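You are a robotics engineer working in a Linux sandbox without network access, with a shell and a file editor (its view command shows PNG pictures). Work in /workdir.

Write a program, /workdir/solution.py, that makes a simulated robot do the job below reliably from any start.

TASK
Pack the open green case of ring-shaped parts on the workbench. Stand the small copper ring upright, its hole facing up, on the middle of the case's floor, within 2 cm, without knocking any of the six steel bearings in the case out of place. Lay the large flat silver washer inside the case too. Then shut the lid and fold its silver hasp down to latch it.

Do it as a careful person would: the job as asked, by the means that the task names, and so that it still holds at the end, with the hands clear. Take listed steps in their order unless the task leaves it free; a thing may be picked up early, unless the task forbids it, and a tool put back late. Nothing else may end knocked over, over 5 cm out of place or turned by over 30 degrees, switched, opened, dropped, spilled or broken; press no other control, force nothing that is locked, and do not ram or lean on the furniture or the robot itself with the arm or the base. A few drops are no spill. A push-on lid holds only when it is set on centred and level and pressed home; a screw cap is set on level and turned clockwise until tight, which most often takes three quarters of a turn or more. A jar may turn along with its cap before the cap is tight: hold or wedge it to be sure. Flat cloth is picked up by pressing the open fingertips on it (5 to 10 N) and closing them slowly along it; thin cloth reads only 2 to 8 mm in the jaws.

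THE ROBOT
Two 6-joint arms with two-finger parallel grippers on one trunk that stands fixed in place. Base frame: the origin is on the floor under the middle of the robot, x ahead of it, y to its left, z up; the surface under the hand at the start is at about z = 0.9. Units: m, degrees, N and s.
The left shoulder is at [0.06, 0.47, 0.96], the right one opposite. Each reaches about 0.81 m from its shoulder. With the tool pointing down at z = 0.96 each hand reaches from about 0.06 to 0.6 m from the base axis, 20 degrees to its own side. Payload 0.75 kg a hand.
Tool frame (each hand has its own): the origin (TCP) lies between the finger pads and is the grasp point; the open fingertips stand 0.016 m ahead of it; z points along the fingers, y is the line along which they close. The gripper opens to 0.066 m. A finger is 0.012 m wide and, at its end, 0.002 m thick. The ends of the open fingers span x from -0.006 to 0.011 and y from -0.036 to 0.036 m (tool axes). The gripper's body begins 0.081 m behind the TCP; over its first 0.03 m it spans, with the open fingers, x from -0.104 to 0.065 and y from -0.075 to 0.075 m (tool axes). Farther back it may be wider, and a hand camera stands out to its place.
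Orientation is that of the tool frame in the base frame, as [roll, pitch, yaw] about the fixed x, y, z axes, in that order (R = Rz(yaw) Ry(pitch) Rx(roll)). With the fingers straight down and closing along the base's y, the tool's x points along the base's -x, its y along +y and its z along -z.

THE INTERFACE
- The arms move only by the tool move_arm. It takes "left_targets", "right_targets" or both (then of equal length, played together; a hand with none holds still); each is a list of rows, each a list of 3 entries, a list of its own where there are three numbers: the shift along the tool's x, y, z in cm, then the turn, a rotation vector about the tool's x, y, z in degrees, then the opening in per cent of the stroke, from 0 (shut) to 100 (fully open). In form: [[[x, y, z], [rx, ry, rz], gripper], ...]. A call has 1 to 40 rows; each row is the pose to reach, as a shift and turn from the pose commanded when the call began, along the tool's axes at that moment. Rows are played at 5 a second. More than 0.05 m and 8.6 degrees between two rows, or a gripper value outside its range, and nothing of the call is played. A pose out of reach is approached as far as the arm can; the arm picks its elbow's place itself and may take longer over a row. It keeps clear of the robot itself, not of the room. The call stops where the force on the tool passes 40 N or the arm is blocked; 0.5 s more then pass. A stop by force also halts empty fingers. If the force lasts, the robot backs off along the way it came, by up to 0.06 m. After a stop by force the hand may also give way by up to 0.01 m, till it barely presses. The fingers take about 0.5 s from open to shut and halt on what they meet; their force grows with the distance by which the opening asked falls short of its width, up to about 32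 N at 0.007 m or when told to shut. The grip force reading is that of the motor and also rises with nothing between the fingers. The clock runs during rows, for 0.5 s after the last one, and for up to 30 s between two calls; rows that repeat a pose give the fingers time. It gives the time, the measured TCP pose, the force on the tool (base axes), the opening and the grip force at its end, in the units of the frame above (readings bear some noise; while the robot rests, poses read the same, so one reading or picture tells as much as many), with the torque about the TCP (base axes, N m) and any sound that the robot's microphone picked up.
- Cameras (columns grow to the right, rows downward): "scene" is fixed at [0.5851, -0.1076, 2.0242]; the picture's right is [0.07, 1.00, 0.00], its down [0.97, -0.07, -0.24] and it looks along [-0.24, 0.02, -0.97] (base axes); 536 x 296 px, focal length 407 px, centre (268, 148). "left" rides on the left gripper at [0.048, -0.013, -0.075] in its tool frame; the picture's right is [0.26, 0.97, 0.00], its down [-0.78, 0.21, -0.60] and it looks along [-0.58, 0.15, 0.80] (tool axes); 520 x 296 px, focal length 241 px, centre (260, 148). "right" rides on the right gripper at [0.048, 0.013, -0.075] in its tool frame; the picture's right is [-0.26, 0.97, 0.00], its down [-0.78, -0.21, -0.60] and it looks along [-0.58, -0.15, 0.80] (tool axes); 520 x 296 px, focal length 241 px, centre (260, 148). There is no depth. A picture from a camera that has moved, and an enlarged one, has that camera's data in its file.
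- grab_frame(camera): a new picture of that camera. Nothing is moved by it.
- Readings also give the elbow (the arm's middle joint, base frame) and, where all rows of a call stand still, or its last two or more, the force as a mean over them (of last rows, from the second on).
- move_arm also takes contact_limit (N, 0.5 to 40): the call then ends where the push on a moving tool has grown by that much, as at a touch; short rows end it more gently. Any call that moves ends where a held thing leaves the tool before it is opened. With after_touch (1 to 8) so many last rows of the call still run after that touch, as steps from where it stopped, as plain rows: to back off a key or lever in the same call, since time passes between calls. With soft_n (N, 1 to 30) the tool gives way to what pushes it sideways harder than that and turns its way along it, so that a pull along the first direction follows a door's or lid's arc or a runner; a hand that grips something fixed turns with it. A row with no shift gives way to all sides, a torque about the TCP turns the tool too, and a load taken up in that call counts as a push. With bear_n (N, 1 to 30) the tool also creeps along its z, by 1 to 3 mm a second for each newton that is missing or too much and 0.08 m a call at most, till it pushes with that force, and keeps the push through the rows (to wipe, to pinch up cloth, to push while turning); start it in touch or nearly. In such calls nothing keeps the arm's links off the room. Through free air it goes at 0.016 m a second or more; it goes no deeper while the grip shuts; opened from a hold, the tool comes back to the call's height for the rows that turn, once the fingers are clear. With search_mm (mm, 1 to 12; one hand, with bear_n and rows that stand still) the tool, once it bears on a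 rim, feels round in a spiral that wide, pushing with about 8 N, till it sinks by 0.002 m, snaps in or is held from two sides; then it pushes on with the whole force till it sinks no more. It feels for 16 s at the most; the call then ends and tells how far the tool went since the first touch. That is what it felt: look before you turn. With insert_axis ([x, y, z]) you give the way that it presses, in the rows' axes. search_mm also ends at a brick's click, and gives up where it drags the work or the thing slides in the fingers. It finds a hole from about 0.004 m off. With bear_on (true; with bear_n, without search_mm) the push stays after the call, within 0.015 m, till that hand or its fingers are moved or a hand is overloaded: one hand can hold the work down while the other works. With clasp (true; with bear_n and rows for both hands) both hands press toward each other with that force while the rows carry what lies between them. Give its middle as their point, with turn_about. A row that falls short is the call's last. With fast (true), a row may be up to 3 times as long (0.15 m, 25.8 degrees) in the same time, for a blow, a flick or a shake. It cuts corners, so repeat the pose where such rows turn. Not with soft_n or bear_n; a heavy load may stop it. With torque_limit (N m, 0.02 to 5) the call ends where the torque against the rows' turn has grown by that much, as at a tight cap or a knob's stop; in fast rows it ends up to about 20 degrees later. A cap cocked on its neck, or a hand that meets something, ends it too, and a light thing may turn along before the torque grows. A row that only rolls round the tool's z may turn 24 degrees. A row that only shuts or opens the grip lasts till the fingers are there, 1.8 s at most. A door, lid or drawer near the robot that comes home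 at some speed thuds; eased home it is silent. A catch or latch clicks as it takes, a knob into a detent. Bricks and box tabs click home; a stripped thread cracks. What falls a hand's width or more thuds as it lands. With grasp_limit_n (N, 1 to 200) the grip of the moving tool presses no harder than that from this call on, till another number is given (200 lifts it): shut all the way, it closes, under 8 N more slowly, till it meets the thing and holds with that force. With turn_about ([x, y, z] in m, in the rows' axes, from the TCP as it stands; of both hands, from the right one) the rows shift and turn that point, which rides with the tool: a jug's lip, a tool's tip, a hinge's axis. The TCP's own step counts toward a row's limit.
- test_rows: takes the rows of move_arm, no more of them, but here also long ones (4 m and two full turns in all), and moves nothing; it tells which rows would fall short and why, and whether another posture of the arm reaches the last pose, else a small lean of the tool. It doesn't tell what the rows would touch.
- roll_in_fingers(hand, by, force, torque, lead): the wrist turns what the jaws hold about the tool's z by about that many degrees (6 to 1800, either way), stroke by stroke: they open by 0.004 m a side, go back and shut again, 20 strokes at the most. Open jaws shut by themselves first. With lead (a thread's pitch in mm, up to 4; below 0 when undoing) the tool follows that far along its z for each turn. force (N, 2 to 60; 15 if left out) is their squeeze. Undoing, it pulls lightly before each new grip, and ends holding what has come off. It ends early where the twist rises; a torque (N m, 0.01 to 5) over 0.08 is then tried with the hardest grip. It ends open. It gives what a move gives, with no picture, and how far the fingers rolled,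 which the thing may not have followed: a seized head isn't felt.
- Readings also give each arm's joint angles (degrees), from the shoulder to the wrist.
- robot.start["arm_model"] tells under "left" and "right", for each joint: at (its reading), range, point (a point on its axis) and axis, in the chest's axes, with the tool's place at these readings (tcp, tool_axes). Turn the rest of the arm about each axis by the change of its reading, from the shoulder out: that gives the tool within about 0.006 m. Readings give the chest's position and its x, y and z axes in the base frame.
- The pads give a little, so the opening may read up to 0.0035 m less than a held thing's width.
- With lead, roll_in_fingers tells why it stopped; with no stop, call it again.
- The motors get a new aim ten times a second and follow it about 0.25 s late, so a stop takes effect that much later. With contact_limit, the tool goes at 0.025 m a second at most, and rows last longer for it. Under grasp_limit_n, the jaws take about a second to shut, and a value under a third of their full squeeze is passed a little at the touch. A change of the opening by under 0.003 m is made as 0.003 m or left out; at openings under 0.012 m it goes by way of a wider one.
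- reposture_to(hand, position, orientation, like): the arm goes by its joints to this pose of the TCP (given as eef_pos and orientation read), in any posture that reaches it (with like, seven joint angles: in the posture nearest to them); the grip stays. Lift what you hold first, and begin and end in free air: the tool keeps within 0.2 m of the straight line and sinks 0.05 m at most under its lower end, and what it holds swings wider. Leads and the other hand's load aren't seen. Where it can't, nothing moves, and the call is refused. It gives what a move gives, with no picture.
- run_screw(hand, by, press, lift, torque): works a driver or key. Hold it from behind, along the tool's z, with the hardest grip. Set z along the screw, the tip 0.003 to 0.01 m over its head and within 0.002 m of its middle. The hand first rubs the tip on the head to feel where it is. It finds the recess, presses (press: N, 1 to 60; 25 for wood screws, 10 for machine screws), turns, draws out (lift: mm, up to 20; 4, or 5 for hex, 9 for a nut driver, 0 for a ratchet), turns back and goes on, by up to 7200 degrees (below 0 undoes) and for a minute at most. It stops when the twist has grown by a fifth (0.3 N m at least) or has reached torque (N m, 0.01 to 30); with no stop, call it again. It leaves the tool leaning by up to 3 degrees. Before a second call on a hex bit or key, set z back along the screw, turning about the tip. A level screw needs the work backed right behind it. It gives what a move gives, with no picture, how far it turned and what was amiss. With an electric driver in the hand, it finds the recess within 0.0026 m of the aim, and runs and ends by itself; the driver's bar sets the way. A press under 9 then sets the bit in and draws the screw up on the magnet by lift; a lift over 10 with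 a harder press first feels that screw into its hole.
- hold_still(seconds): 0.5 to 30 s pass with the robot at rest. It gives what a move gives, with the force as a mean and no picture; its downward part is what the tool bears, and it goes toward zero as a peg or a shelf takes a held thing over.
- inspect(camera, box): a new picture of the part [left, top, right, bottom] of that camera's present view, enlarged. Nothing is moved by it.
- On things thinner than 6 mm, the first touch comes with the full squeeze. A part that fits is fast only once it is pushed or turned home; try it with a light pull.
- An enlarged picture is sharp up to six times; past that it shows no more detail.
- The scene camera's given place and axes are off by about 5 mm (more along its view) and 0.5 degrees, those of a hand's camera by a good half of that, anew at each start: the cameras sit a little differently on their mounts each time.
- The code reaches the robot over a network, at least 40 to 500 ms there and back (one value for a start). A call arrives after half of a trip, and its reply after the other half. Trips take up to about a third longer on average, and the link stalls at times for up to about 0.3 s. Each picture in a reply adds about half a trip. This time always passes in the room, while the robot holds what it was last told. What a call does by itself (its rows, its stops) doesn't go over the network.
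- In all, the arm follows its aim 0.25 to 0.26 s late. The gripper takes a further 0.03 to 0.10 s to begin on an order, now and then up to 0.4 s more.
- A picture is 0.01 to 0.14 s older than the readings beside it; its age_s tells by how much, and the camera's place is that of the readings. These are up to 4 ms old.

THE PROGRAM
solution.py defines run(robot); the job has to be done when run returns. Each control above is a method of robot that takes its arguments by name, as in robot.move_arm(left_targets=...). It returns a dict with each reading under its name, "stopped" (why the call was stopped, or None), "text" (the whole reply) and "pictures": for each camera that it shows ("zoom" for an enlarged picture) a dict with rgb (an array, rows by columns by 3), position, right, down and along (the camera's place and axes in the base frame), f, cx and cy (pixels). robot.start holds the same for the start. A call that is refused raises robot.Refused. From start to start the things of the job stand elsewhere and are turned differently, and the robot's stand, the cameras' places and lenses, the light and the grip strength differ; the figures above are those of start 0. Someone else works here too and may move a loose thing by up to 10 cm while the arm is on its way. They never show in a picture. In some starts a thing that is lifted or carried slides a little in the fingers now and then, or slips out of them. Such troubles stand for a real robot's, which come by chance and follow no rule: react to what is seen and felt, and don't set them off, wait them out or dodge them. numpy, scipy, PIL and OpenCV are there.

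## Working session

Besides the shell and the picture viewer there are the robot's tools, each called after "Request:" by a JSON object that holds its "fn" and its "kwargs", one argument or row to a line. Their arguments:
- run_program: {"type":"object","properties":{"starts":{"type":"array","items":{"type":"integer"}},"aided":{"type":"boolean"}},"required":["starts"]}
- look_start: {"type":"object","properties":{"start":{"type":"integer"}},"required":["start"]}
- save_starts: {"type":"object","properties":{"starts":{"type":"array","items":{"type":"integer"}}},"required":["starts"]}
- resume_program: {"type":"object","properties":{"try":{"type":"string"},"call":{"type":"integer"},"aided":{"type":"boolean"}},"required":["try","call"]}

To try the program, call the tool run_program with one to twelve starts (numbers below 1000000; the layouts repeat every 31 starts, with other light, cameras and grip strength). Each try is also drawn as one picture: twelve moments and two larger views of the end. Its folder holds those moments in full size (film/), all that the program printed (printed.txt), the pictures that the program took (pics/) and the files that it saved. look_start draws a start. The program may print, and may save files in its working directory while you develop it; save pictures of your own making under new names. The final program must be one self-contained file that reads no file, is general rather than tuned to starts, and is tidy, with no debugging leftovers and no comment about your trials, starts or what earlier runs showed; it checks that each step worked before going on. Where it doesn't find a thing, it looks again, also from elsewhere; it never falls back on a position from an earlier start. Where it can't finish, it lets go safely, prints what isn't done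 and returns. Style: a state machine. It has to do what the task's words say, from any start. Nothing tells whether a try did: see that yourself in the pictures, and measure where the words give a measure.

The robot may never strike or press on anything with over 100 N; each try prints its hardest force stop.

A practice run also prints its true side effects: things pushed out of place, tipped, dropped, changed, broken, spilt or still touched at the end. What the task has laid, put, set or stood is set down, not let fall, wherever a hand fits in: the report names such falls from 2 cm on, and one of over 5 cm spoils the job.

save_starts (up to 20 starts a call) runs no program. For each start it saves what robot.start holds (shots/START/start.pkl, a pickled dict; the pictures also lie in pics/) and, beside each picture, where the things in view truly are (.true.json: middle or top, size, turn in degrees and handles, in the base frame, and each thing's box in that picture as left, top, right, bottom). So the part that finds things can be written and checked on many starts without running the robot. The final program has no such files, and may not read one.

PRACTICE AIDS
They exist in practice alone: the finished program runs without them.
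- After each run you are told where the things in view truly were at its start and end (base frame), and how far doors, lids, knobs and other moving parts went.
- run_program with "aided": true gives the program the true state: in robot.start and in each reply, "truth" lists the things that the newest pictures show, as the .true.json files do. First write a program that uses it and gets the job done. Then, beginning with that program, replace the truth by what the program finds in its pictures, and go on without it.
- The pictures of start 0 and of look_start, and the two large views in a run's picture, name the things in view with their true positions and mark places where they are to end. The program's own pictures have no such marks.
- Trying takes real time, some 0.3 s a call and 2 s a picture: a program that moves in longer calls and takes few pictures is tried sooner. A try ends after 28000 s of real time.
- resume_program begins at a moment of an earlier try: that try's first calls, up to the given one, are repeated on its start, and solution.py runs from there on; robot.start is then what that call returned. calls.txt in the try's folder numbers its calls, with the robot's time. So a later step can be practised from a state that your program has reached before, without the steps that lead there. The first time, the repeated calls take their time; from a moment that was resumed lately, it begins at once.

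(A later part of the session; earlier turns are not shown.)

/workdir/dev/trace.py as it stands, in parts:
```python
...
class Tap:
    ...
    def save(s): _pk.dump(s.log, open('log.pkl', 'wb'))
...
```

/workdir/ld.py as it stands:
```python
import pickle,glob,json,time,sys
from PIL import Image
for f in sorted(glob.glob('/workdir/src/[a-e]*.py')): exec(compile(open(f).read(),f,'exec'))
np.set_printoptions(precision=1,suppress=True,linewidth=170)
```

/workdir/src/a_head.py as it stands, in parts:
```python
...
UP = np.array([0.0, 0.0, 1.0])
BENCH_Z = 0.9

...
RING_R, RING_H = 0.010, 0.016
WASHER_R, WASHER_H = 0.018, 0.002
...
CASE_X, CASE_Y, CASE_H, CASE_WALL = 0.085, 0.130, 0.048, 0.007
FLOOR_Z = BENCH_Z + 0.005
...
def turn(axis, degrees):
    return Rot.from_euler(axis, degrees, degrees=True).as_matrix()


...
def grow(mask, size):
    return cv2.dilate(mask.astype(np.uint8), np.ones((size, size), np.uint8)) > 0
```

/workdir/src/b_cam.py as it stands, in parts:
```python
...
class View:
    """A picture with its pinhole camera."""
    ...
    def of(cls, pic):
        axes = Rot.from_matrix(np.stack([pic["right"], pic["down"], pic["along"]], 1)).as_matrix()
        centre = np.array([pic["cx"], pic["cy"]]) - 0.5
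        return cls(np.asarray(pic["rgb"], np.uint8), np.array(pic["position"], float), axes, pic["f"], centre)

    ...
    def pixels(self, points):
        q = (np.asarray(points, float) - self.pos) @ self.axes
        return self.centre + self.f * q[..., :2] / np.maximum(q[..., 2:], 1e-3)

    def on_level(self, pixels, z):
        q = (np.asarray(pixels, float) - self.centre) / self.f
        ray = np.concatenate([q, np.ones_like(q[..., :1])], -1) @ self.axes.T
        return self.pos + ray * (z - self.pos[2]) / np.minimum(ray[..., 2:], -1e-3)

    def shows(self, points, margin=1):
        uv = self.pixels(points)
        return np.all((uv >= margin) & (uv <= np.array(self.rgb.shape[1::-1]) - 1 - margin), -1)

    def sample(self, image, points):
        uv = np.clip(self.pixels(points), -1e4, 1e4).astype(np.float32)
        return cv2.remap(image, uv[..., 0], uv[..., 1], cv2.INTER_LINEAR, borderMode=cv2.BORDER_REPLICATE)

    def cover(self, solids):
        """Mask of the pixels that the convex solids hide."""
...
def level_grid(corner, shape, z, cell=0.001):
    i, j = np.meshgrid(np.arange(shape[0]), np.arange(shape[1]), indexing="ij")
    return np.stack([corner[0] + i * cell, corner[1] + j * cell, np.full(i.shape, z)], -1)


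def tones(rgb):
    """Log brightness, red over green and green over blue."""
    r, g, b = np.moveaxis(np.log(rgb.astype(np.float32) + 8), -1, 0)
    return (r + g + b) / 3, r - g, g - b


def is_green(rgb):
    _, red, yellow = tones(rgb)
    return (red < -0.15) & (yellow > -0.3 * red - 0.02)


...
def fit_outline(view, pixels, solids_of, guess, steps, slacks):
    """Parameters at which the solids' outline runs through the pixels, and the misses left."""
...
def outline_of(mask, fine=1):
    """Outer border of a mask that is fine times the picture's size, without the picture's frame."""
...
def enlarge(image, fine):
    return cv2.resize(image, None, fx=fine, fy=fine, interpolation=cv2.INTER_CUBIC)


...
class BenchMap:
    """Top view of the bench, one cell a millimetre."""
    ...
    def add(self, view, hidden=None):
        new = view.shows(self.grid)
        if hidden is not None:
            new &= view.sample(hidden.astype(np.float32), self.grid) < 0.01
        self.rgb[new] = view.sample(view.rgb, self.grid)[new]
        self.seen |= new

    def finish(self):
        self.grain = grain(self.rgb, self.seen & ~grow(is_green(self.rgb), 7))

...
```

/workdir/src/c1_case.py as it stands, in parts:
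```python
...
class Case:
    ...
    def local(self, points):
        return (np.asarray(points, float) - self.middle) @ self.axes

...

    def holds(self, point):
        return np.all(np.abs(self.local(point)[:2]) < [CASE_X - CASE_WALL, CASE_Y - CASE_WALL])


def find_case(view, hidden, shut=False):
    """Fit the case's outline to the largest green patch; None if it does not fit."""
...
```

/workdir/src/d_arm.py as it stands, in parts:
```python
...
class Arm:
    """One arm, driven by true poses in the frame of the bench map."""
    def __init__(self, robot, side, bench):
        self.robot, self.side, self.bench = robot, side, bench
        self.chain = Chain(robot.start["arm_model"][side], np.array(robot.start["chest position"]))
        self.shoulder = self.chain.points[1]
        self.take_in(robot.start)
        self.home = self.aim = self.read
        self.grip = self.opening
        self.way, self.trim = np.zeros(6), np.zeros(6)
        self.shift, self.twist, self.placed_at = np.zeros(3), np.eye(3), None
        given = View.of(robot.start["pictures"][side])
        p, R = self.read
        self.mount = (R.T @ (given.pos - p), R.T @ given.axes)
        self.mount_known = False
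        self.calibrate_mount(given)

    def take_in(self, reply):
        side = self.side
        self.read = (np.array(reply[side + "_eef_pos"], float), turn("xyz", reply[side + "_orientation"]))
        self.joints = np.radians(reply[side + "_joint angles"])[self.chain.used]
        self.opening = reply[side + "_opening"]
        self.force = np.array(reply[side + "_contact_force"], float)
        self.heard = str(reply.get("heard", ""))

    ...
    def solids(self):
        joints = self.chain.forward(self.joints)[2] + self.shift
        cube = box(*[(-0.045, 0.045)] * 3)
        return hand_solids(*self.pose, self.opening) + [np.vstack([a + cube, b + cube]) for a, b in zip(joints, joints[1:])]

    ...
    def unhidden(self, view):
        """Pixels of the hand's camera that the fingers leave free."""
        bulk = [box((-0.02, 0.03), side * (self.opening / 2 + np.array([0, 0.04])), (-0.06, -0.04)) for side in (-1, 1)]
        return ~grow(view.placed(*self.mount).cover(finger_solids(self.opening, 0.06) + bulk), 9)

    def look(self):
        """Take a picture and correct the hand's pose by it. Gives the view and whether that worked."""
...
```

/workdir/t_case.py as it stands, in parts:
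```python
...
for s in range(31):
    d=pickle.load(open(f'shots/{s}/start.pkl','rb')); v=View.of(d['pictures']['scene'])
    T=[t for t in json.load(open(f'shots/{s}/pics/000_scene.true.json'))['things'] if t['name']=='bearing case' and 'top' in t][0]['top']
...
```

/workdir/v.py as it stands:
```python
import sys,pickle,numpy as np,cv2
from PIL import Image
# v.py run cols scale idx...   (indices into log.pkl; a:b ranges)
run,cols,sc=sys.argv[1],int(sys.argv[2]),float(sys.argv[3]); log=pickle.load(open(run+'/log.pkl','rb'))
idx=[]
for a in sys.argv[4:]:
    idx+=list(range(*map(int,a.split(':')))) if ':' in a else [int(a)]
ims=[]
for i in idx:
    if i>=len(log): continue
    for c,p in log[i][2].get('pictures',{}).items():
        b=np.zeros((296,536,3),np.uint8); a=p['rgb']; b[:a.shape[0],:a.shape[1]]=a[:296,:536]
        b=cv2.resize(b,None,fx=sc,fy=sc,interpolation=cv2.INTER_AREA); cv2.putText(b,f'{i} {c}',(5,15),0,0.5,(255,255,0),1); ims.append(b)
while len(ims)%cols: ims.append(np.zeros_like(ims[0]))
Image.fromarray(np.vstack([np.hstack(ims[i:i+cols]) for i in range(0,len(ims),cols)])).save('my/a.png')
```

Request:
{"fn": "resume_program", "kwargs": {
  "try": "010_start4",
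  "call": 51,
  "aided": true
}}

```text
start 4: the program ran to its end; ended at 100 s after 13 calls; force stops 0; side effects: none; picture: runs/012_start4/film.png
truly, at the start (base frame, m): bearing case top [0.45, 0.15, 0.905], turned -90.0 degrees; ball bearing middle [0.41, 0.15, 0.908], turned -87.0 degrees; ball bearing middle [0.485, 0.15, 0.908], turned -95.0 degrees; fender washer middle [0.339, 0.331, 0.901], turned 44.0 degrees; bearing case lid middle [0.57, 0.149, 1.027], turned to 110.0 degrees (shut 0.0, open 110.0); bearing case hasp middle [0.606, 0.15, 1.125], turned to 80.0 degrees (shut 0.0, open 80.0); cordless driver chuck middle [0.63, 0.376, 1.094], turned to -0.0 degrees (shut 0.0, open 360.0); moisture meter switch middle [0.577, 0.521, 0.93], slid to -0.0 (shut 0.0, open 0.012); ball bearing middle [0.41, 0.23, 0.908], turned -93.0 degrees; moisture meter middle [0.569, 0.568, 0.913], turned 100.0 degrees; ball bearing middle [0.485, 0.23, 0.908], turned -95.0 degrees; brass knob middle [0.4, -0.18, 0.913], turned 0.0 degrees; cordless driver trigger middle [0.684, 0.366, 1.051], slid to -0.0 (shut 0.0, open 0.008); walnut serving board middle [0.63, -0.46, 0.91], turned 90.0 degrees; bearing case middle [0.45, 0.15, 0.924], turned -90.0 degrees; cordless driver middle [0.72, 0.36, 1.035], turned 170.0 degrees
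truly, at the end (base frame, m): fender washer middle [0.339, 0.331, 0.901], turned 44.0 degrees; bearing case lid middle [0.455, 0.148, 0.954], turned to -0.0 degrees (shut 0.0, open 110.0); bearing case hasp middle [0.366, 0.15, 0.94], turned to -0.0 degrees (shut 0.0, open 80.0); bearing case middle [0.456, 0.149, 0.924], turned -91.0 degrees; brass knob middle [0.4, -0.18, 0.913], turned 0.0 degrees; shelf beam middle [0.62, -0.17, 0.93], turned 90.0 degrees; cordless driver chuck middle [0.63, 0.376, 1.094], turned to -0.0 degrees (shut 0.0, open 360.0); cordless driver trigger middle [0.684, 0.366, 1.051], slid to -0.0 (shut 0.0, open 0.008); cordless driver direction switch middle [0.691, 0.369, 1.07], slid to 0.0 (shut 0.0, open 0.008); cordless driver middle [0.72, 0.36, 1.035], turned 170.0 degrees; battery pack middle [0.72, 0.36, 0.924], turned 170.0 degrees; moisture meter switch middle [0.577, 0.521, 0.93], slid to -0.0 (shut 0.0, open 0.012); hinged door stile middle [0.89, 0.15, 0.923], turned 90.0 degrees
truly, parts that move: bearing case lid turns from 0 (shut) to 110 (open) degrees: 110 at the start, -0 to 110 on the way, -0 at the end; bearing case hasp turns from 0 (shut) to 80 (open) degrees: 80 at the start, -0 to 80 on the way, -0 at the end; cordless driver chuck turns from 0 (shut) to 360 (open) degrees: -0 at the start, -0 to -0 on the way, -0 at the end; moisture meter switch slides from 0 (shut) to 12 (open) mm: -0 at the start, -0 to -0 on the way, -0 at the end; cordless driver trigger slides from 0 (shut) to 8 (open) mm: -0 at the start, -0 to -0 on the way, -0 at the end; old nail slides from 0 (shut) to 25 (open) mm: 16 at the start, 16 to 16 on the way, 16 at the end; cordless driver direction switch slides from 0 (shut) to 8 (open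) mm: 0 at the start, 0 to 0 on the way, 0 at the end
right [0, 0, 0] L [346.9 148.8 954. ] [-10.6   9.5  -1.5] R [460.3 105.4 976.3] [ 8.6  9.7 10.3] [-0.0, 12.5, [0.45, 0.15, 0.924]]
left [0.002, 0, 0] L [347.4 148.8 954.2] [-8.4  6.2  1. ] R [461.4 106.3 976.4] [11.4 13.5 16.3] [-0.0, 12.5, [0.451, 0.15, 0.924]]
left [0.002, 0, 0] L [347.8 148.7 952.9] [-11.3   9.   -0.4] R [461.7 106.5 976.4] [10.4 11.4 16.6] [-0.0, 11.3, [0.451, 0.15, 0.924]]
left [0.002, 0, 0] L [349.1 148.9 951.9] [-14.2  10.9  -2.4] R [461.7 106.4 976.4] [ 9.  10.3 16.1] [-0.0, 6.7, [0.451, 0.15, 0.924]]
left [0.002, 0, 0] L [351.3 149.  951.3] [-13.1  10.8  -2.2] R [461.8 106.4 976.4] [ 7.6  9.1 15.2] [-0.0, -0.0, [0.451, 0.15, 0.924]]
left [0.002, 0, 0] L [351.8 147.1 950.5] [-17.6  12.2  -3.1] R [461.9 106.3 976.4] [ 7.1  8.4 14.2] [-0.0, -0.0, [0.451, 0.15, 0.924]]
left [0.002, 0, 0] L [352.1 146.1 950.9] [-18.2  11.5  -2. ] R [461.9 105.9 976.1] [ 6.3  7.3 14. ] [-0.0, -0.0, [0.451, 0.15, 0.924]]
left [0.002, 0, 0] L [353.7 145.7 951. ] [-19.3  12.1  -3.4] R [463.2 105.2 976.4] [ 7.5  6.5 13.1] [-0.0, -0.0, [0.453, 0.15, 0.924]]
left [0.002, 0, 0] L [354.8 146.1 950.7] [-17.9  10.3  -0.4] R [463.9 104.6 976.2] [ 4.6  4.5 13.5] [-0.0, -0.0, [0.454, 0.149, 0.924]]
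left [0.002, 0, 0] L [356.3 145.7 950.6] [-21.3  12.5  -3.3] R [465.  104.1 976.3] [ 5.1  5.4 13.7] [-0.0, -0.0, [0.456, 0.149, 0.924]]
left [-0.04, 0, 0.01] L [331.6 148.2 954.8] [  9.7 -13.2  -1.5] R [464.9 104.1 976.3] [ 4.9  3.1 14. ] [-0.0, -0.0, [0.456, 0.149, 0.924]]
right [0, 0, 0.05] L [331.2 148.5 954.6] [ 10.4 -11.2  -1.8] R [460.5 104.9 997.2] [-18.  -23.7  -5. ] [-0.0, -0.0, [0.456, 0.149, 0.924]]
```

```bash
cd /workdir && cat > t_c2.py <<'E'
exec(open('ld.py').read())
ims=[]
for run in ('010_start4','010_start1'):
    log=pickle.load(open(f'runs/{run}/log.pkl','rb'))
    idx=[i for i,(n,k,r) in enumerate(log) if n=='inspect' and 290<k['box'][2]-k['box'][0]<305]
    for i,shut in zip(idx,(False,True)):
        v=View.of(log[i][2]['pictures']['zoom']); c=find_case(v,np.zeros(v.rgb.shape[:2],bool),shut); print(c.middle*1000,c.yaw,c.lid)
        im=enlarge(v.rgb,3); g=enlarge(is_green(cv2.GaussianBlur(v.rgb,(0,0),0.7)).astype(np.float32),3)>0.5
        im[g^(cv2.erode(g.astype(np.uint8),np.ones((3,3)))>0)]=(255,0,255)
        for s in c.solids():
            uv=((v.pixels(s)+0.5)*3-0.5).round().astype(np.int32); cv2.polylines(im,[cv2.convexHull(uv)],True,(255,255,0),1)
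        u,w=(v.pixels(c.middle+[0.02,0,0.96])*3).astype(int); im=np.pad(im,((400,400),(400,400),(0,0))); ims.append(im[w+400-330:w+400+330,u+400-360:u+400+360])
Image.fromarray(np.vstack([np.hstack(ims[:2]),np.hstack(ims[2:])])).save('my/a.png')
E
python t_c2.py
```

```text
[456.9 158.1   0. ] 0.10528364930091373 108.56455079858497
[453.  156.6   0. ] -0.1805528182916737 0.0
[450.4 -73.1   0. ] 0.11849113215181176 109.32532902376559
[446.6 -72.9   0. ] -0.15418207015229718 0.0
```

View /workdir/my/a.png

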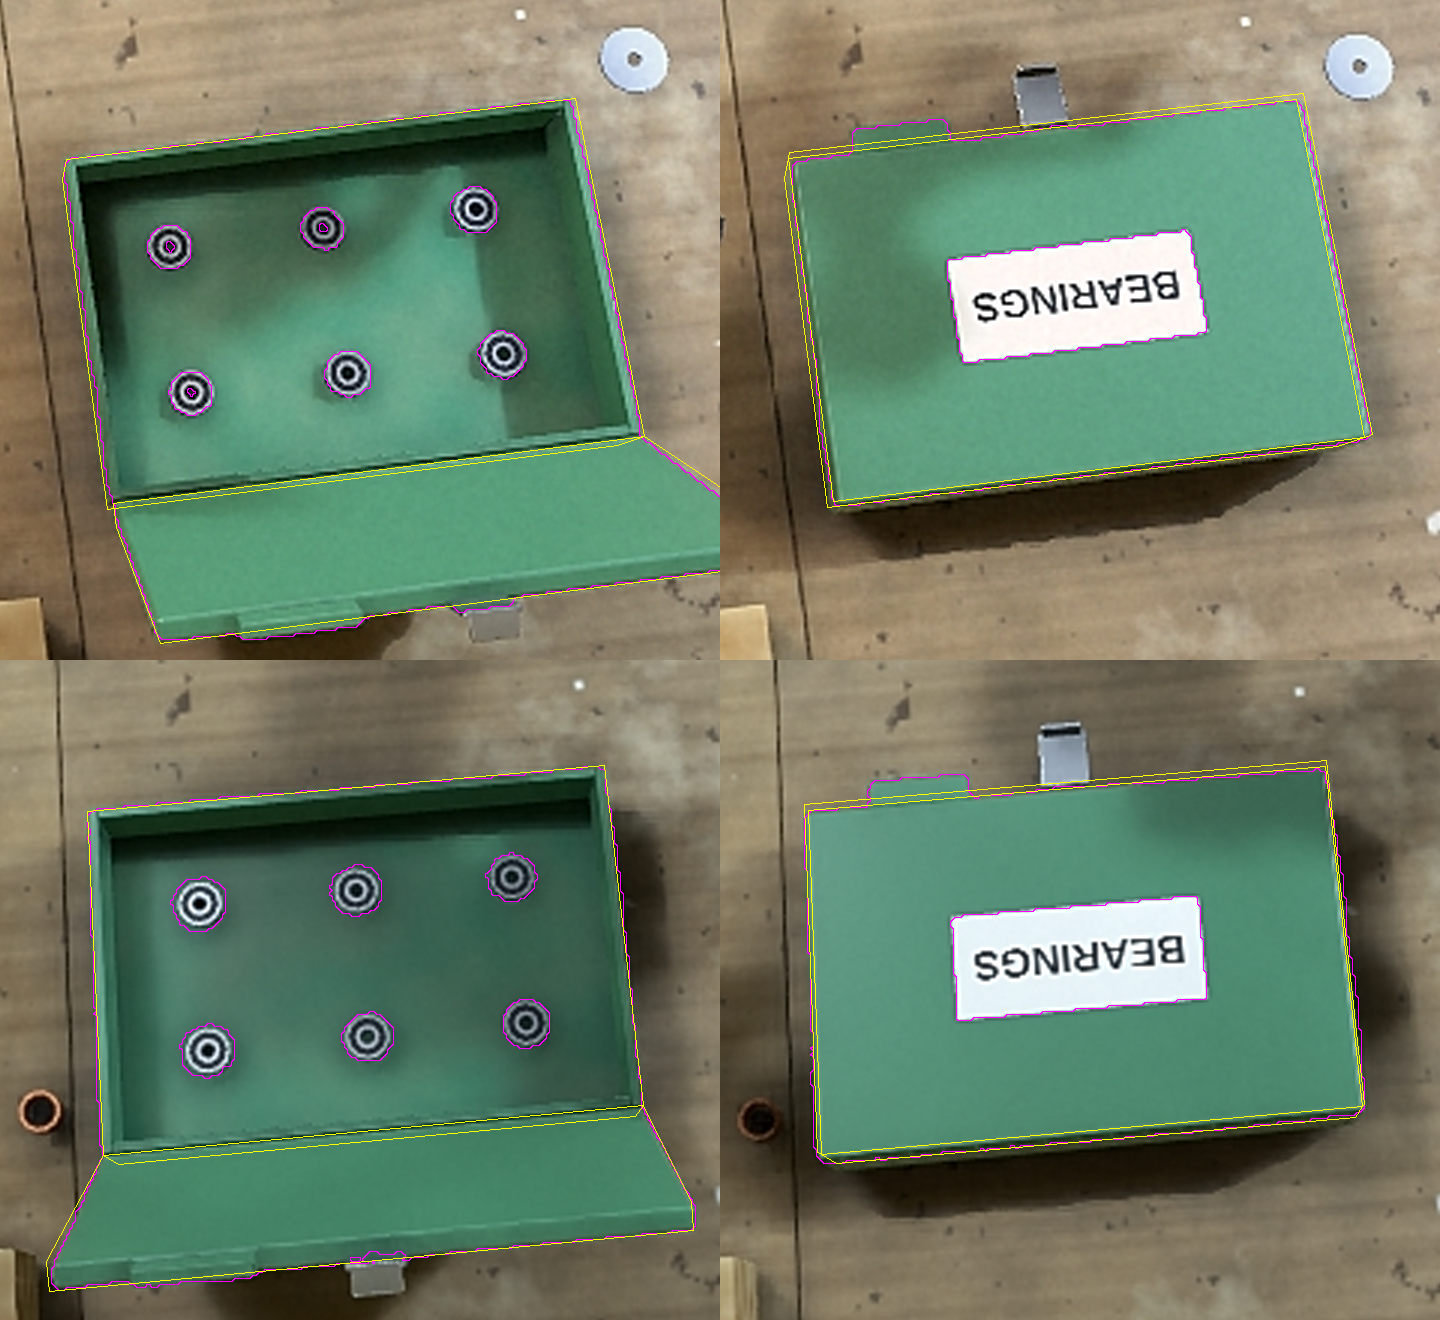

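```bash
cd /workdir && python v.py runs/010_start4 3 1.0 8 10 12 14 16 18 && cp my/a.png my/b.png && python v.py runs/010_start1 3 1.0 8 10 12 14 16 18 && python -c "
from PIL import Image; import numpy as np
Image.fromarray(np.vstack([np.array(Image.open('my/b.png')),np.array(Image.open('my/a.png'))])).save('my/a.png')"
```

```text
(no output)
```

View /workdir/my/a.png

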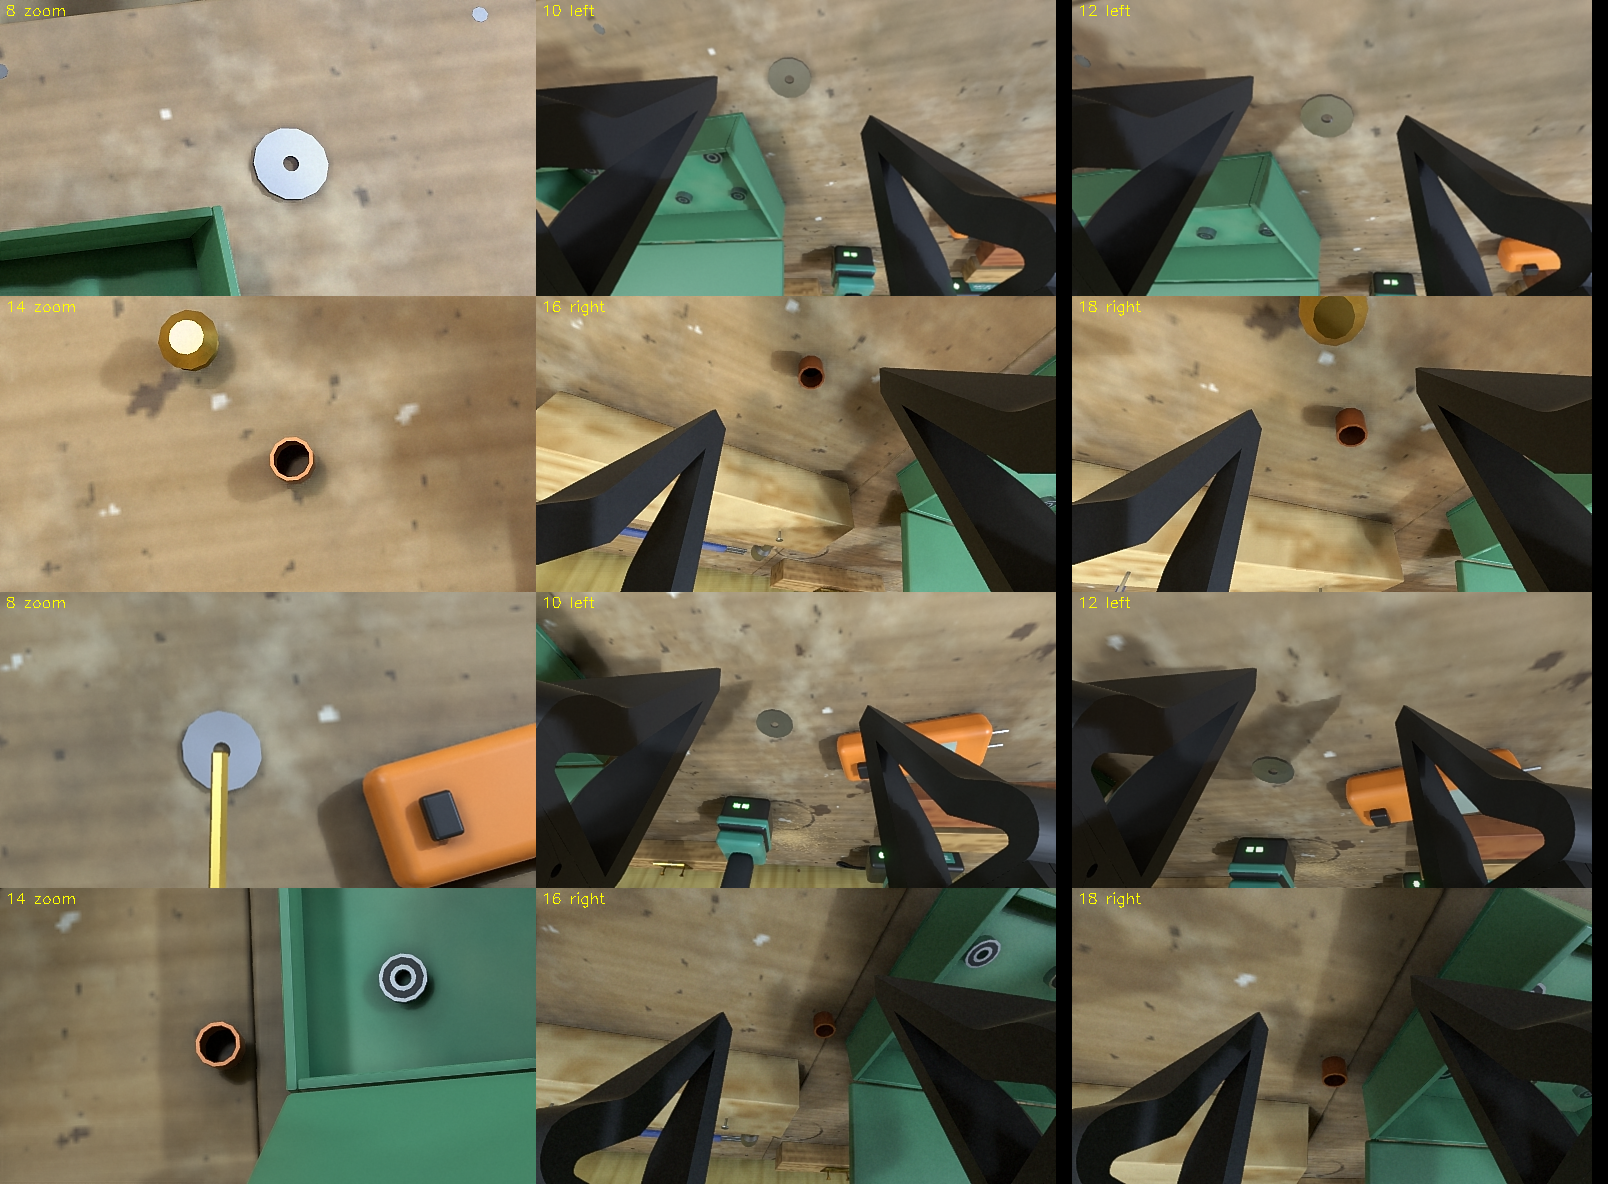

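```bash
cd /workdir && cat > t_ring0.py <<'E'
exec(open('ld.py').read())
rows=[]
for run in ('010_start4','010_start1'):
    log=pickle.load(open(f'runs/{run}/log.pkl','rb'))
    for i,(u,w) in zip((14,16,18),{'010_start4':((291,162),(275,76),(279,131)),'010_start1':((218,156),(288,136),(262,183))}[run]):
        rgb=list(log[i][2]['pictures'].values())[0]['rgb']; l,r,y=tones(cv2.GaussianBlur(rgb,(0,0),0.6)); s=np.s_[w-35:w+35,u-35:u+35]
        g=lambda a,lo,hi: np.repeat((np.clip((a[s]-lo)/(hi-lo),0,1)*255).astype(np.uint8)[...,None],3,2)
        med=np.median(r[s]); print(run,i,'wood',med.round(2),np.median(y[s]).round(2),'ring',np.percentile(r[s],97).round(2),y[s][r[s]>med+0.25].mean().round(2))
        rows.append(np.vstack([rgb[s],g(r,0,1),g(r>med+0.18,0,1)]))
Image.fromarray(cv2.resize(np.hstack(rows),None,fx=3,fy=3,interpolation=0)).save('my/a.png')
log=pickle.load(open(f'runs/010_start1/log.pkl','rb')); print(log[0][2]['arm_model']['left']['range'])
E
python t_ring0.py
```

```text
010_start4 14 wood 0.17 0.27 ring 0.68 0.29
010_start4 16 wood 0.12 0.27 ring 0.69 0.53
010_start4 18 wood 0.12 0.28 ring 0.82 0.62
010_start1 14 wood 0.11 0.22 ring 0.58 0.52
010_start1 16 wood 0.13 0.31 ring 0.62 0.57
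010_start1 18 wood 0.13 0.29 ring 0.65 0.6
[[-175.0, 175.0], [-104.0, 70.0], [0.0, 0.0], [2.0, 178.0], [-175.0, 175.0], [-105.0, 126.0], [-175.0, 175.0]]
```

View /workdir/my/a.png

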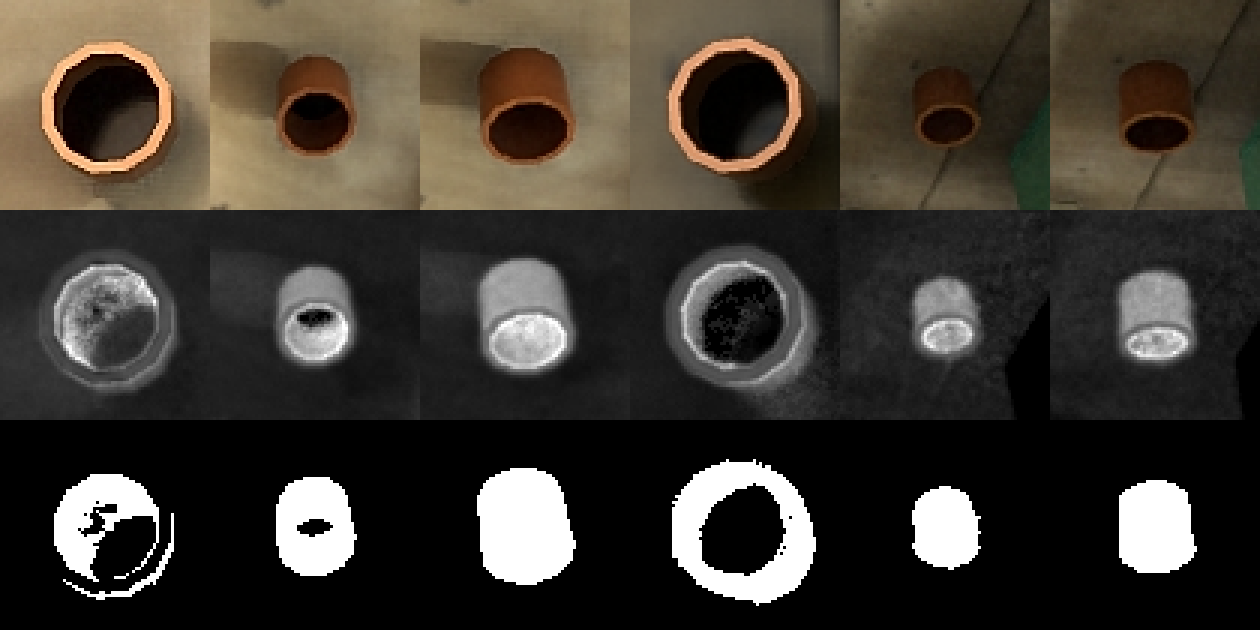

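```bash
cd /workdir && python - <<'E'
s=open('src/c1_case.py').read()
s=s.replace('''    def holds(self, point):
        return np.all(np.abs(self.local(point)[:2]) < [CASE_X - CASE_WALL, CASE_Y - CASE_WALL])
''','''    def holds(self, points):
        return np.all(np.abs(self.local(points)[..., :2]) < [CASE_X - CASE_WALL, CASE_Y - CASE_WALL], -1)

    def ground(self, point):
        return FLOOR_Z if self.holds(point) else BENCH_Z
''')
open('src/c1_case.py','w').write(s)
E
cat > src/c2_find.py <<'E'
class Part:
    """The ring or the washer: the place under its middle and, for a ring that lies, its axis' heading."""

    def __init__(self, foot, lying=None):
        self.foot, self.lying = np.array(foot, float), lying


def spokes(count=24):
    angles = np.arange(count) * 2 * np.pi / count
    return np.stack([np.cos(angles), np.sin(angles)], 1)


def shifted(image, cells):
    return np.roll(image, -np.round(cells).astype(int), (0, 1))


def tube(middle, axes, radius, length):
    """A cylinder along the last of the axes."""
    rim = radius * spokes(16) @ axes[:, :2].T
    return np.vstack([middle + rim + end * length / 2 * axes[:, 2] for end in (-1, 1)])


def ring_solid(part):
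    if part.lying is None:
        return tube(part.foot + UP * RING_H / 2, np.eye(3), RING_R, RING_H)
    return tube(part.foot + UP * RING_R, turn("z", part.lying) @ turn("y", 90), RING_R, RING_H)


def standing_ring(view, light, foot):
    """The ring near foot whose bright rim and dark hole face up, or None."""
    cell, half = 0.0005, 50
    above = view.on_level(view.pixels(foot + UP * RING_H / 2), foot[2] + RING_H / 2)
    grid = level_grid(above - half * cell, (2 * half + 1,) * 2, foot[2] + RING_H, cell)
    top = view.sample(light, grid)
    step = [shifted(top, u * 0.89 * RING_R / cell) - shifted(top, u * 0.64 * RING_R / cell) for u in spokes()]
    score = (np.percentile(step, 15, axis=0) + np.mean(step, 0))[25:-25, 25:-25] / 2
    i, j = np.unravel_index(np.argmax(score), score.shape)
    return Part(grid[i + 25, j + 25] - UP * RING_H) if score[i, j] > 0.3 else None


def lying_ring(view, patch, foot):
    """The ring on its side whose outline is that of the patch, or None."""
    hull = cv2.convexHull(np.argwhere(patch)[:, ::-1].astype(np.int32))
    pixels = outline_of(cv2.fillConvexPoly(np.zeros(patch.shape, np.uint8), hull, 1))
    per_mm = 0.001 * view.f / np.linalg.norm(view.pos - foot)
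    fits = [fit_outline(view, pixels, lambda p: [ring_solid(Part((p[0], p[1], foot[2]), p[2]))], (*foot[:2], heading),
                        np.array([0.002, 0.002, 10]), per_mm * np.array([2, 0.7])) for heading in (0, 45, 90, 135)]
    (x, y, heading), miss = min(fits, key=lambda fit: fit[1].mean())
    return Part((x, y, foot[2]), heading) if np.percentile(miss, 80) < 0.5 + per_mm else None


def find_rings(view, hidden, case):
    """All copper patches of the ring's size and shape."""
    smooth = cv2.GaussianBlur(view.rgb, (0, 0), 0.6)
    light, red, yellow = tones(smooth)
    wood = ~hidden & (red > 0) & (yellow > 0.05)
    copper = (red > (np.median(red[wood]) if wood.any() else 0.15) + 0.2) & (yellow < 1.6 * red) & ~hidden
    count, labels, stats, centres = cv2.connectedComponentsWithStats(grow(copper, 3).astype(np.uint8))
    rings = []
    for label in range(1, count):
        foot = view.on_level(centres[label], BENCH_Z + RING_H / 2)
        foot = view.on_level(centres[label], case.ground(foot) + RING_H / 2) - UP * RING_H / 2
        width = 2 * RING_R * view.f / np.linalg.norm(view.pos - foot)
        if not (on_bench(foot) and 8 < width and 0.6 * width < stats[label, 2:4].max() < 1.9 * width + 3):
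            continue
        patch = copper & (labels == label)
        ring = standing_ring(view, light, foot)
        if ring is None or np.mean(grow(view.cover([ring_solid(ring)]), 3 + int(width / 8))[patch]) < 0.85:
            whole = not grow(patch, 5)[hidden].any() and view.shows(foot, width)
            ring = lying_ring(view, patch, foot) if whole else None
        if ring is not None:
            rings.append(ring)
    return rings


def find_washers(view, hidden, level, around, radius):
    """Plain grey discs of the washer's size with a hole, within radius of around; the clearest first."""
    half = int(1000 * radius) + 20
    grid = level_grid(around - half / 1000, (2 * half + 1,) * 2, level + WASHER_H)
    valid = view.shows(grid) & (view.sample(hidden.astype(np.float32), grid) < 0.01) & on_bench(grid)
    if valid.sum() < 1000:
        return []
    (i0, j0), (i1, j1) = np.argwhere(valid).min(0), np.argwhere(valid).max(0) + 1
    grid, valid = grid[i0:i1, j0:j1], valid[i0:i1, j0:j1]
    light, red, yellow = (view.sample(tone, grid) for tone in tones(cv2.GaussianBlur(view.rgb, (0, 0), 0.7)))
    di, dj = np.gradient(np.stack([light, 2.5 * red, 1.5 * yellow], -1), axis=(0, 1))
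    weight = ~grow(~valid, 3)
    even, mixed, total = (cv2.GaussianBlur(t.sum(-1) * weight, (0, 0), 0.8)
                          for t in (di * di - dj * dj, 2 * di * dj, di * di + dj * dj))

    def edge(radius):
        return np.sqrt([np.maximum(shifted((c * c - s * s) * even + 2 * c * s * mixed, radius * np.array([c, s])), 0)
                        for c, s in spokes()])

    rim = np.sort(edge(980 * WASHER_R), 0)[4:12].mean(0)
    face = np.sqrt(np.median([shifted(total, 600 * WASHER_R * u) for u in spokes(12)], 0))
    score = rim / (face + 0.006) * valid
    washers = []
    for _ in range(4):
        i, j = np.unravel_index(np.argmax(score), score.shape)
        if score[i, j] < 1.2:
            break
        distance = np.linalg.norm(grid - grid[i, j], axis=-1)
        disc = valid & (distance > 0.006) & (distance < WASHER_R - 0.003)
        washers.append(Part(grid[i, j] - UP * WASHER_H)); washers[-1].info=(score[i,j],rim[i,j],np.median(red[disc]),np.median(yellow[disc]),np.median(red[valid&(distance>0.02)&(distance<0.026)]),np.sqrt(total[distance<0.005].mean())/(face[i,j]+0.006))
        score[distance < 2 * WASHER_R] = 0
    return washers


def on_bench(points):
    return np.all((points[..., :2] > WORK_AREA[0]) & (points[..., :2] < WORK_AREA[1]), -1)


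E
sed -i 's/^BENCH_Z = 0.9/BENCH_Z = 0.9\nWORK_AREA = (0.23, -0.56), (0.68, 0.62)/' src/a_head.py
cat > t_find.py <<'E'
exec(open('ld.py').read())
# run both finders on every logged picture; hand pictures are placed by registration
class R0:
    def __init__(s,start): s.start=start
    def grab_frame(s,camera): return s.reply
for run in sys.argv[1:]:
    log=pickle.load(open(f'runs/{run}/log.pkl','rb')); st=log[0][2]; rb=R0(st); b=BenchMap()
    for n,k,r in log[1:11]:
        if n=='inspect' and 170<k['box'][2]-k['box'][0]<190: b.add(View.of(r['pictures']['zoom']))
    b.finish(); arms={s:Arm(rb,s,b) for s in('left','right')}; v=View.of(st['pictures']['scene']); c=find_case(v,np.zeros(v.rgb.shape[:2],bool))
    for i,(n,k,r) in enumerate(log[:24]):
        if 't' in r:
            for a in arms.values(): a.take_in(r)
        if not r.get('pictures') or i==0: continue
        cam=list(r['pictures'])[0]
        if cam in arms: rb.reply=r; v,ok=arms[cam].look(); hid=~arms[cam].unhidden(v)
        else: v=View.of(r['pictures'][cam]); hid=v.cover(arms['left'].solids()+arms['right'].solids())
        t=time.time(); rs=find_rings(v,hid,c); t1=time.time(); ws=find_washers(v,hid,BENCH_Z,np.array([0.45,0.03,0.9]),0.6)
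        if rs or ws: print(run,i,cam,'R',[(x.foot*1000,x.lying) for x in rs],'W',[(x.foot[:2]*1000,np.round(x.info,3).tolist()) for x in ws],'%.1f %.1f'%(t1-t,time.time()-t1))
E
python t_find.py 010_start4 010_start1 007_start8 | sed 's/array//g'
```

```text
010_start4 4 zoom R [(([ 466.6, -130. ,  900. ]), None)] W [] 0.0 0.3
010_start4 5 zoom R [] W [(([345., 338.]), [11.083, 0.178, -0.06, -0.059, 0.067, 17.205])] 0.0 0.3
010_start4 7 zoom R [(([247.3, -25.2, 900. ]), np.float64(99.80110917495264)), (([247.5, -11.1, 900. ]), np.float64(84.2747153381693)), (([ 466.3, -130.2,  900. ]), None), (([632.7, -17.4, 900. ]), np.float64(85.89466023575986)), (([635.1,  17.3, 900. ]), np.float64(892.2140243285307))] W [(([345., 338.]), [7.35, 0.113, -0.065, -0.067, 0.063, 8.898])] 0.3 0.6
010_start4 8 zoom R [] W [(([345., 338.]), [14.165, 0.238, -0.061, -0.06, 0.069, 23.93])] 0.0 0.2
010_start4 10 left R [] W [(([345., 338.]), [4.662, 0.073, 0.007, 0.127, 0.068, 5.955])] 0.0 0.3
010_start4 12 left R [] W [(([345., 338.]), [5.423, 0.099, 0.007, 0.184, 0.086, 6.318])] 0.0 0.3
010_start4 14 zoom R [(([ 466.3, -130.1,  900. ]), None)] W [] 0.0 0.2
010_start4 16 right R [(([ 466.5, -130.3,  900. ]), None)] W [] 0.0 0.3
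010_start4 18 right R [(([ 466.9, -130.3,  900. ]), None)] W [] 0.0 0.3
010_start1 2 zoom R [(([ 672.2, -472.3,  900. ]), None)] W [] 0.0 0.2
010_start1 4 zoom R [(([ 508. , -238.1,  900. ]), None)] W [] 0.0 0.2
010_start1 6 zoom R [] W [(([571., 296.]), [1.38, 0.051, 0.393, 0.494, 0.387, 9.38])] 0.0 0.2
010_start1 7 zoom R [(([ 507.5, -238.1,  900. ]), None)] W [(([539., 212.]), [5.536, 0.083, -0.092, -0.12, 0.032, 9.945])] 0.0 0.5
010_start1 8 zoom R [] W [(([538., 212.]), [10.629, 0.175, -0.094, -0.122, 0.035, 23.67])] 0.0 0.2
010_start1 10 left R [] W [(([538., 212.]), [7.434, 0.128, -0.02, 0.131, 0.063, 4.934])] 0.0 0.2
010_start1 12 left R [] W [(([538., 212.]), [3.721, 0.098, -0.025, 0.209, 0.074, 4.038])] 0.0 0.3
010_start1 14 zoom R [(([ 507.4, -237.9,  900. ]), None)] W [] 0.0 0.2
010_start1 16 right R [(([ 508.5, -238.6,  900. ]), None)] W [] 0.0 0.3
010_start1 18 right R [(([ 508.5, -238.6,  900. ]), None)] W [] 0.0 0.2
007_start8 3 zoom R [(([ 379.2, -206. ,  900. ]), None)] W [] 0.0 0.2
007_start8 5 zoom R [] W [(([342., 296.]), [14.18, 0.183, -0.104, -0.119, 0.068, 17.567])] 0.0 0.2
007_start8 7 scene R [] W [(([341., 296.]), [4.452, 0.07, -0.091, -0.093, 0.052, 2.764])] 0.0 0.6
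007_start8 8 scene R [] W [(([341., 296.]), [4.381, 0.071, -0.092, -0.092, 0.052, 2.745])] 0.0 0.5
007_start8 10 left R [] W [(([342., 295.]), [3.117, 0.106, -0.043, 0.045, 0.065, 3.279])] 0.0 0.3
007_start8 12 left R [] W [(([341., 295.]), [2.566, 0.111, -0.022, 0.113, 0.055, 3.132])] 0.0 0.2
007_start8 17 left R [] W [(([341., 295.]), [2.588, 0.103, -0.03, 0.093, 0.051, 4.385])] 0.0 0.2
007_start8 19 left R [] W [(([341., 295.]), [2.292, 0.104, -0.029, 0.101, 0.049, 3.606])] 0.0 0.2
```

```bash
cd /workdir && python - <<'E'
s=open('src/c2_find.py').read()
s=s.replace('''    copper = (red > (np.median(red[wood]) if wood.any() else 0.15) + 0.2) & (yellow < 1.6 * red) & ~hidden
''','''    redder = red - (np.median(red[wood]) if wood.any() else 0.15)
    copper = (redder > 0.2) & (yellow < 1.6 * red) & ~hidden
''').replace('''            whole = not grow(patch, 5)[hidden].any() and view.shows(foot, width)
''','''            whole = not grow(patch, 5)[hidden].any() and view.shows(foot, width) and redder[patch].max() > 0.35
''').replace('''            ring = lying_ring(view, patch, foot) if whole else None''','''            ring = lying_ring(view, patch, foot) if whole and width > 14 else None''')
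s=s.replace('''        disc = valid & (distance > 0.006) & (distance < WASHER_R - 0.003)
        washers.append(Part(grid[i, j] - UP * WASHER_H)); washers''','''        disc = valid & (distance > 0.006) & (distance < WASHER_R - 0.003)
        hole = np.sqrt(total[distance < 0.005].mean()) / (face[i, j] + 0.006)
        if hole < 1.8 or abs(np.median(red[disc])) > 0.22:
            score[distance < 2 * WASHER_R] = 0
            continue
        washers.append(Part(grid[i, j] - UP * WASHER_H)); washers''')
s+='''def find_clutter(bench, case, eye):
    """For each cell of the map, how high a thing that hides it from the eye may stand."""
    light, red, yellow = tones(cv2.GaussianBlur(bench.rgb, (0, 0), 1.2))
    known = bench.seen & on_bench(bench.grid) & ~grow(eye.sample(eye.cover(case.solids()).astype(np.float32), bench.grid) > 0, 13)
    light, red, yellow = (tone - np.median(tone[known]) for tone in (light, red, yellow))
    odd = known & ((np.abs(red) > 0.17) | (yellow > 0.3) | (yellow < -0.2) & (light < -0.5))
    count, labels, stats, _ = cv2.connectedComponentsWithStats(grow(odd, 9).astype(np.uint8))
    size = stats[:, 2:4].max(1) / 1000
    height = np.where(size < 0.055, size - 0.008, 0.25) * (size > 0.026)
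    height[0] = 0
    return cv2.dilate(height[labels].astype(np.float32), np.ones((9, 9), np.uint8))


'''
open('src/c2_find.py','w').write(s)
E
sed -i 's/^WORK_AREA = .*/WORK_AREA = (0.25, -0.56), (0.70, 0.62)/' src/a_head.py
cat > t_clut.py <<'E'
exec(open('ld.py').read())
ims=[]
for s in sys.argv[1:]:
    b=BenchMap(); 
    if '_' in s:
        log=pickle.load(open(f'runs/{s}/log.pkl','rb')); st=log[0][2]; views=[View.of(r['pictures']['zoom']) for n,k,r in log[1:11] if n=='inspect' and 170<k['box'][2]-k['box'][0]<190]
    else: st=pickle.load(open(f'shots/{s}/start.pkl','rb')); views=[View.of(st['pictures']['scene'])]
    rb=type('R',(),{'start':st}); arms=[Arm(rb,x,b) for x in('left','right')]; sol=arms[0].solids()+arms[1].solids()
    for v in views: b.add(v,v.cover(sol))
    v=View.of(st['pictures']['scene']); c=find_case(v,v.cover(sol)); h=find_clutter(b,c,v); im=b.rgb.copy()
    for m,col in ((h>0.1,(255,0,0)),((h>0)&(h<0.1),(0,255,255))): im[grow(m,5)&~m]=col
    im=cv2.resize(im,None,fx=0.43,fy=0.43,interpolation=cv2.INTER_AREA); cv2.putText(im,s,(5,15),0,0.5,(255,255,0),1); ims.append(im)
Image.fromarray(np.vstack([np.hstack(ims[i:i+3]) for i in range(0,len(ims),3)])).save('my/a.png')
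E
python t_clut.py 010_start4 010_start1 007_start8 0 2 3 5 6 7 14 21 25 27 10 11
```

```text
(no output)
```

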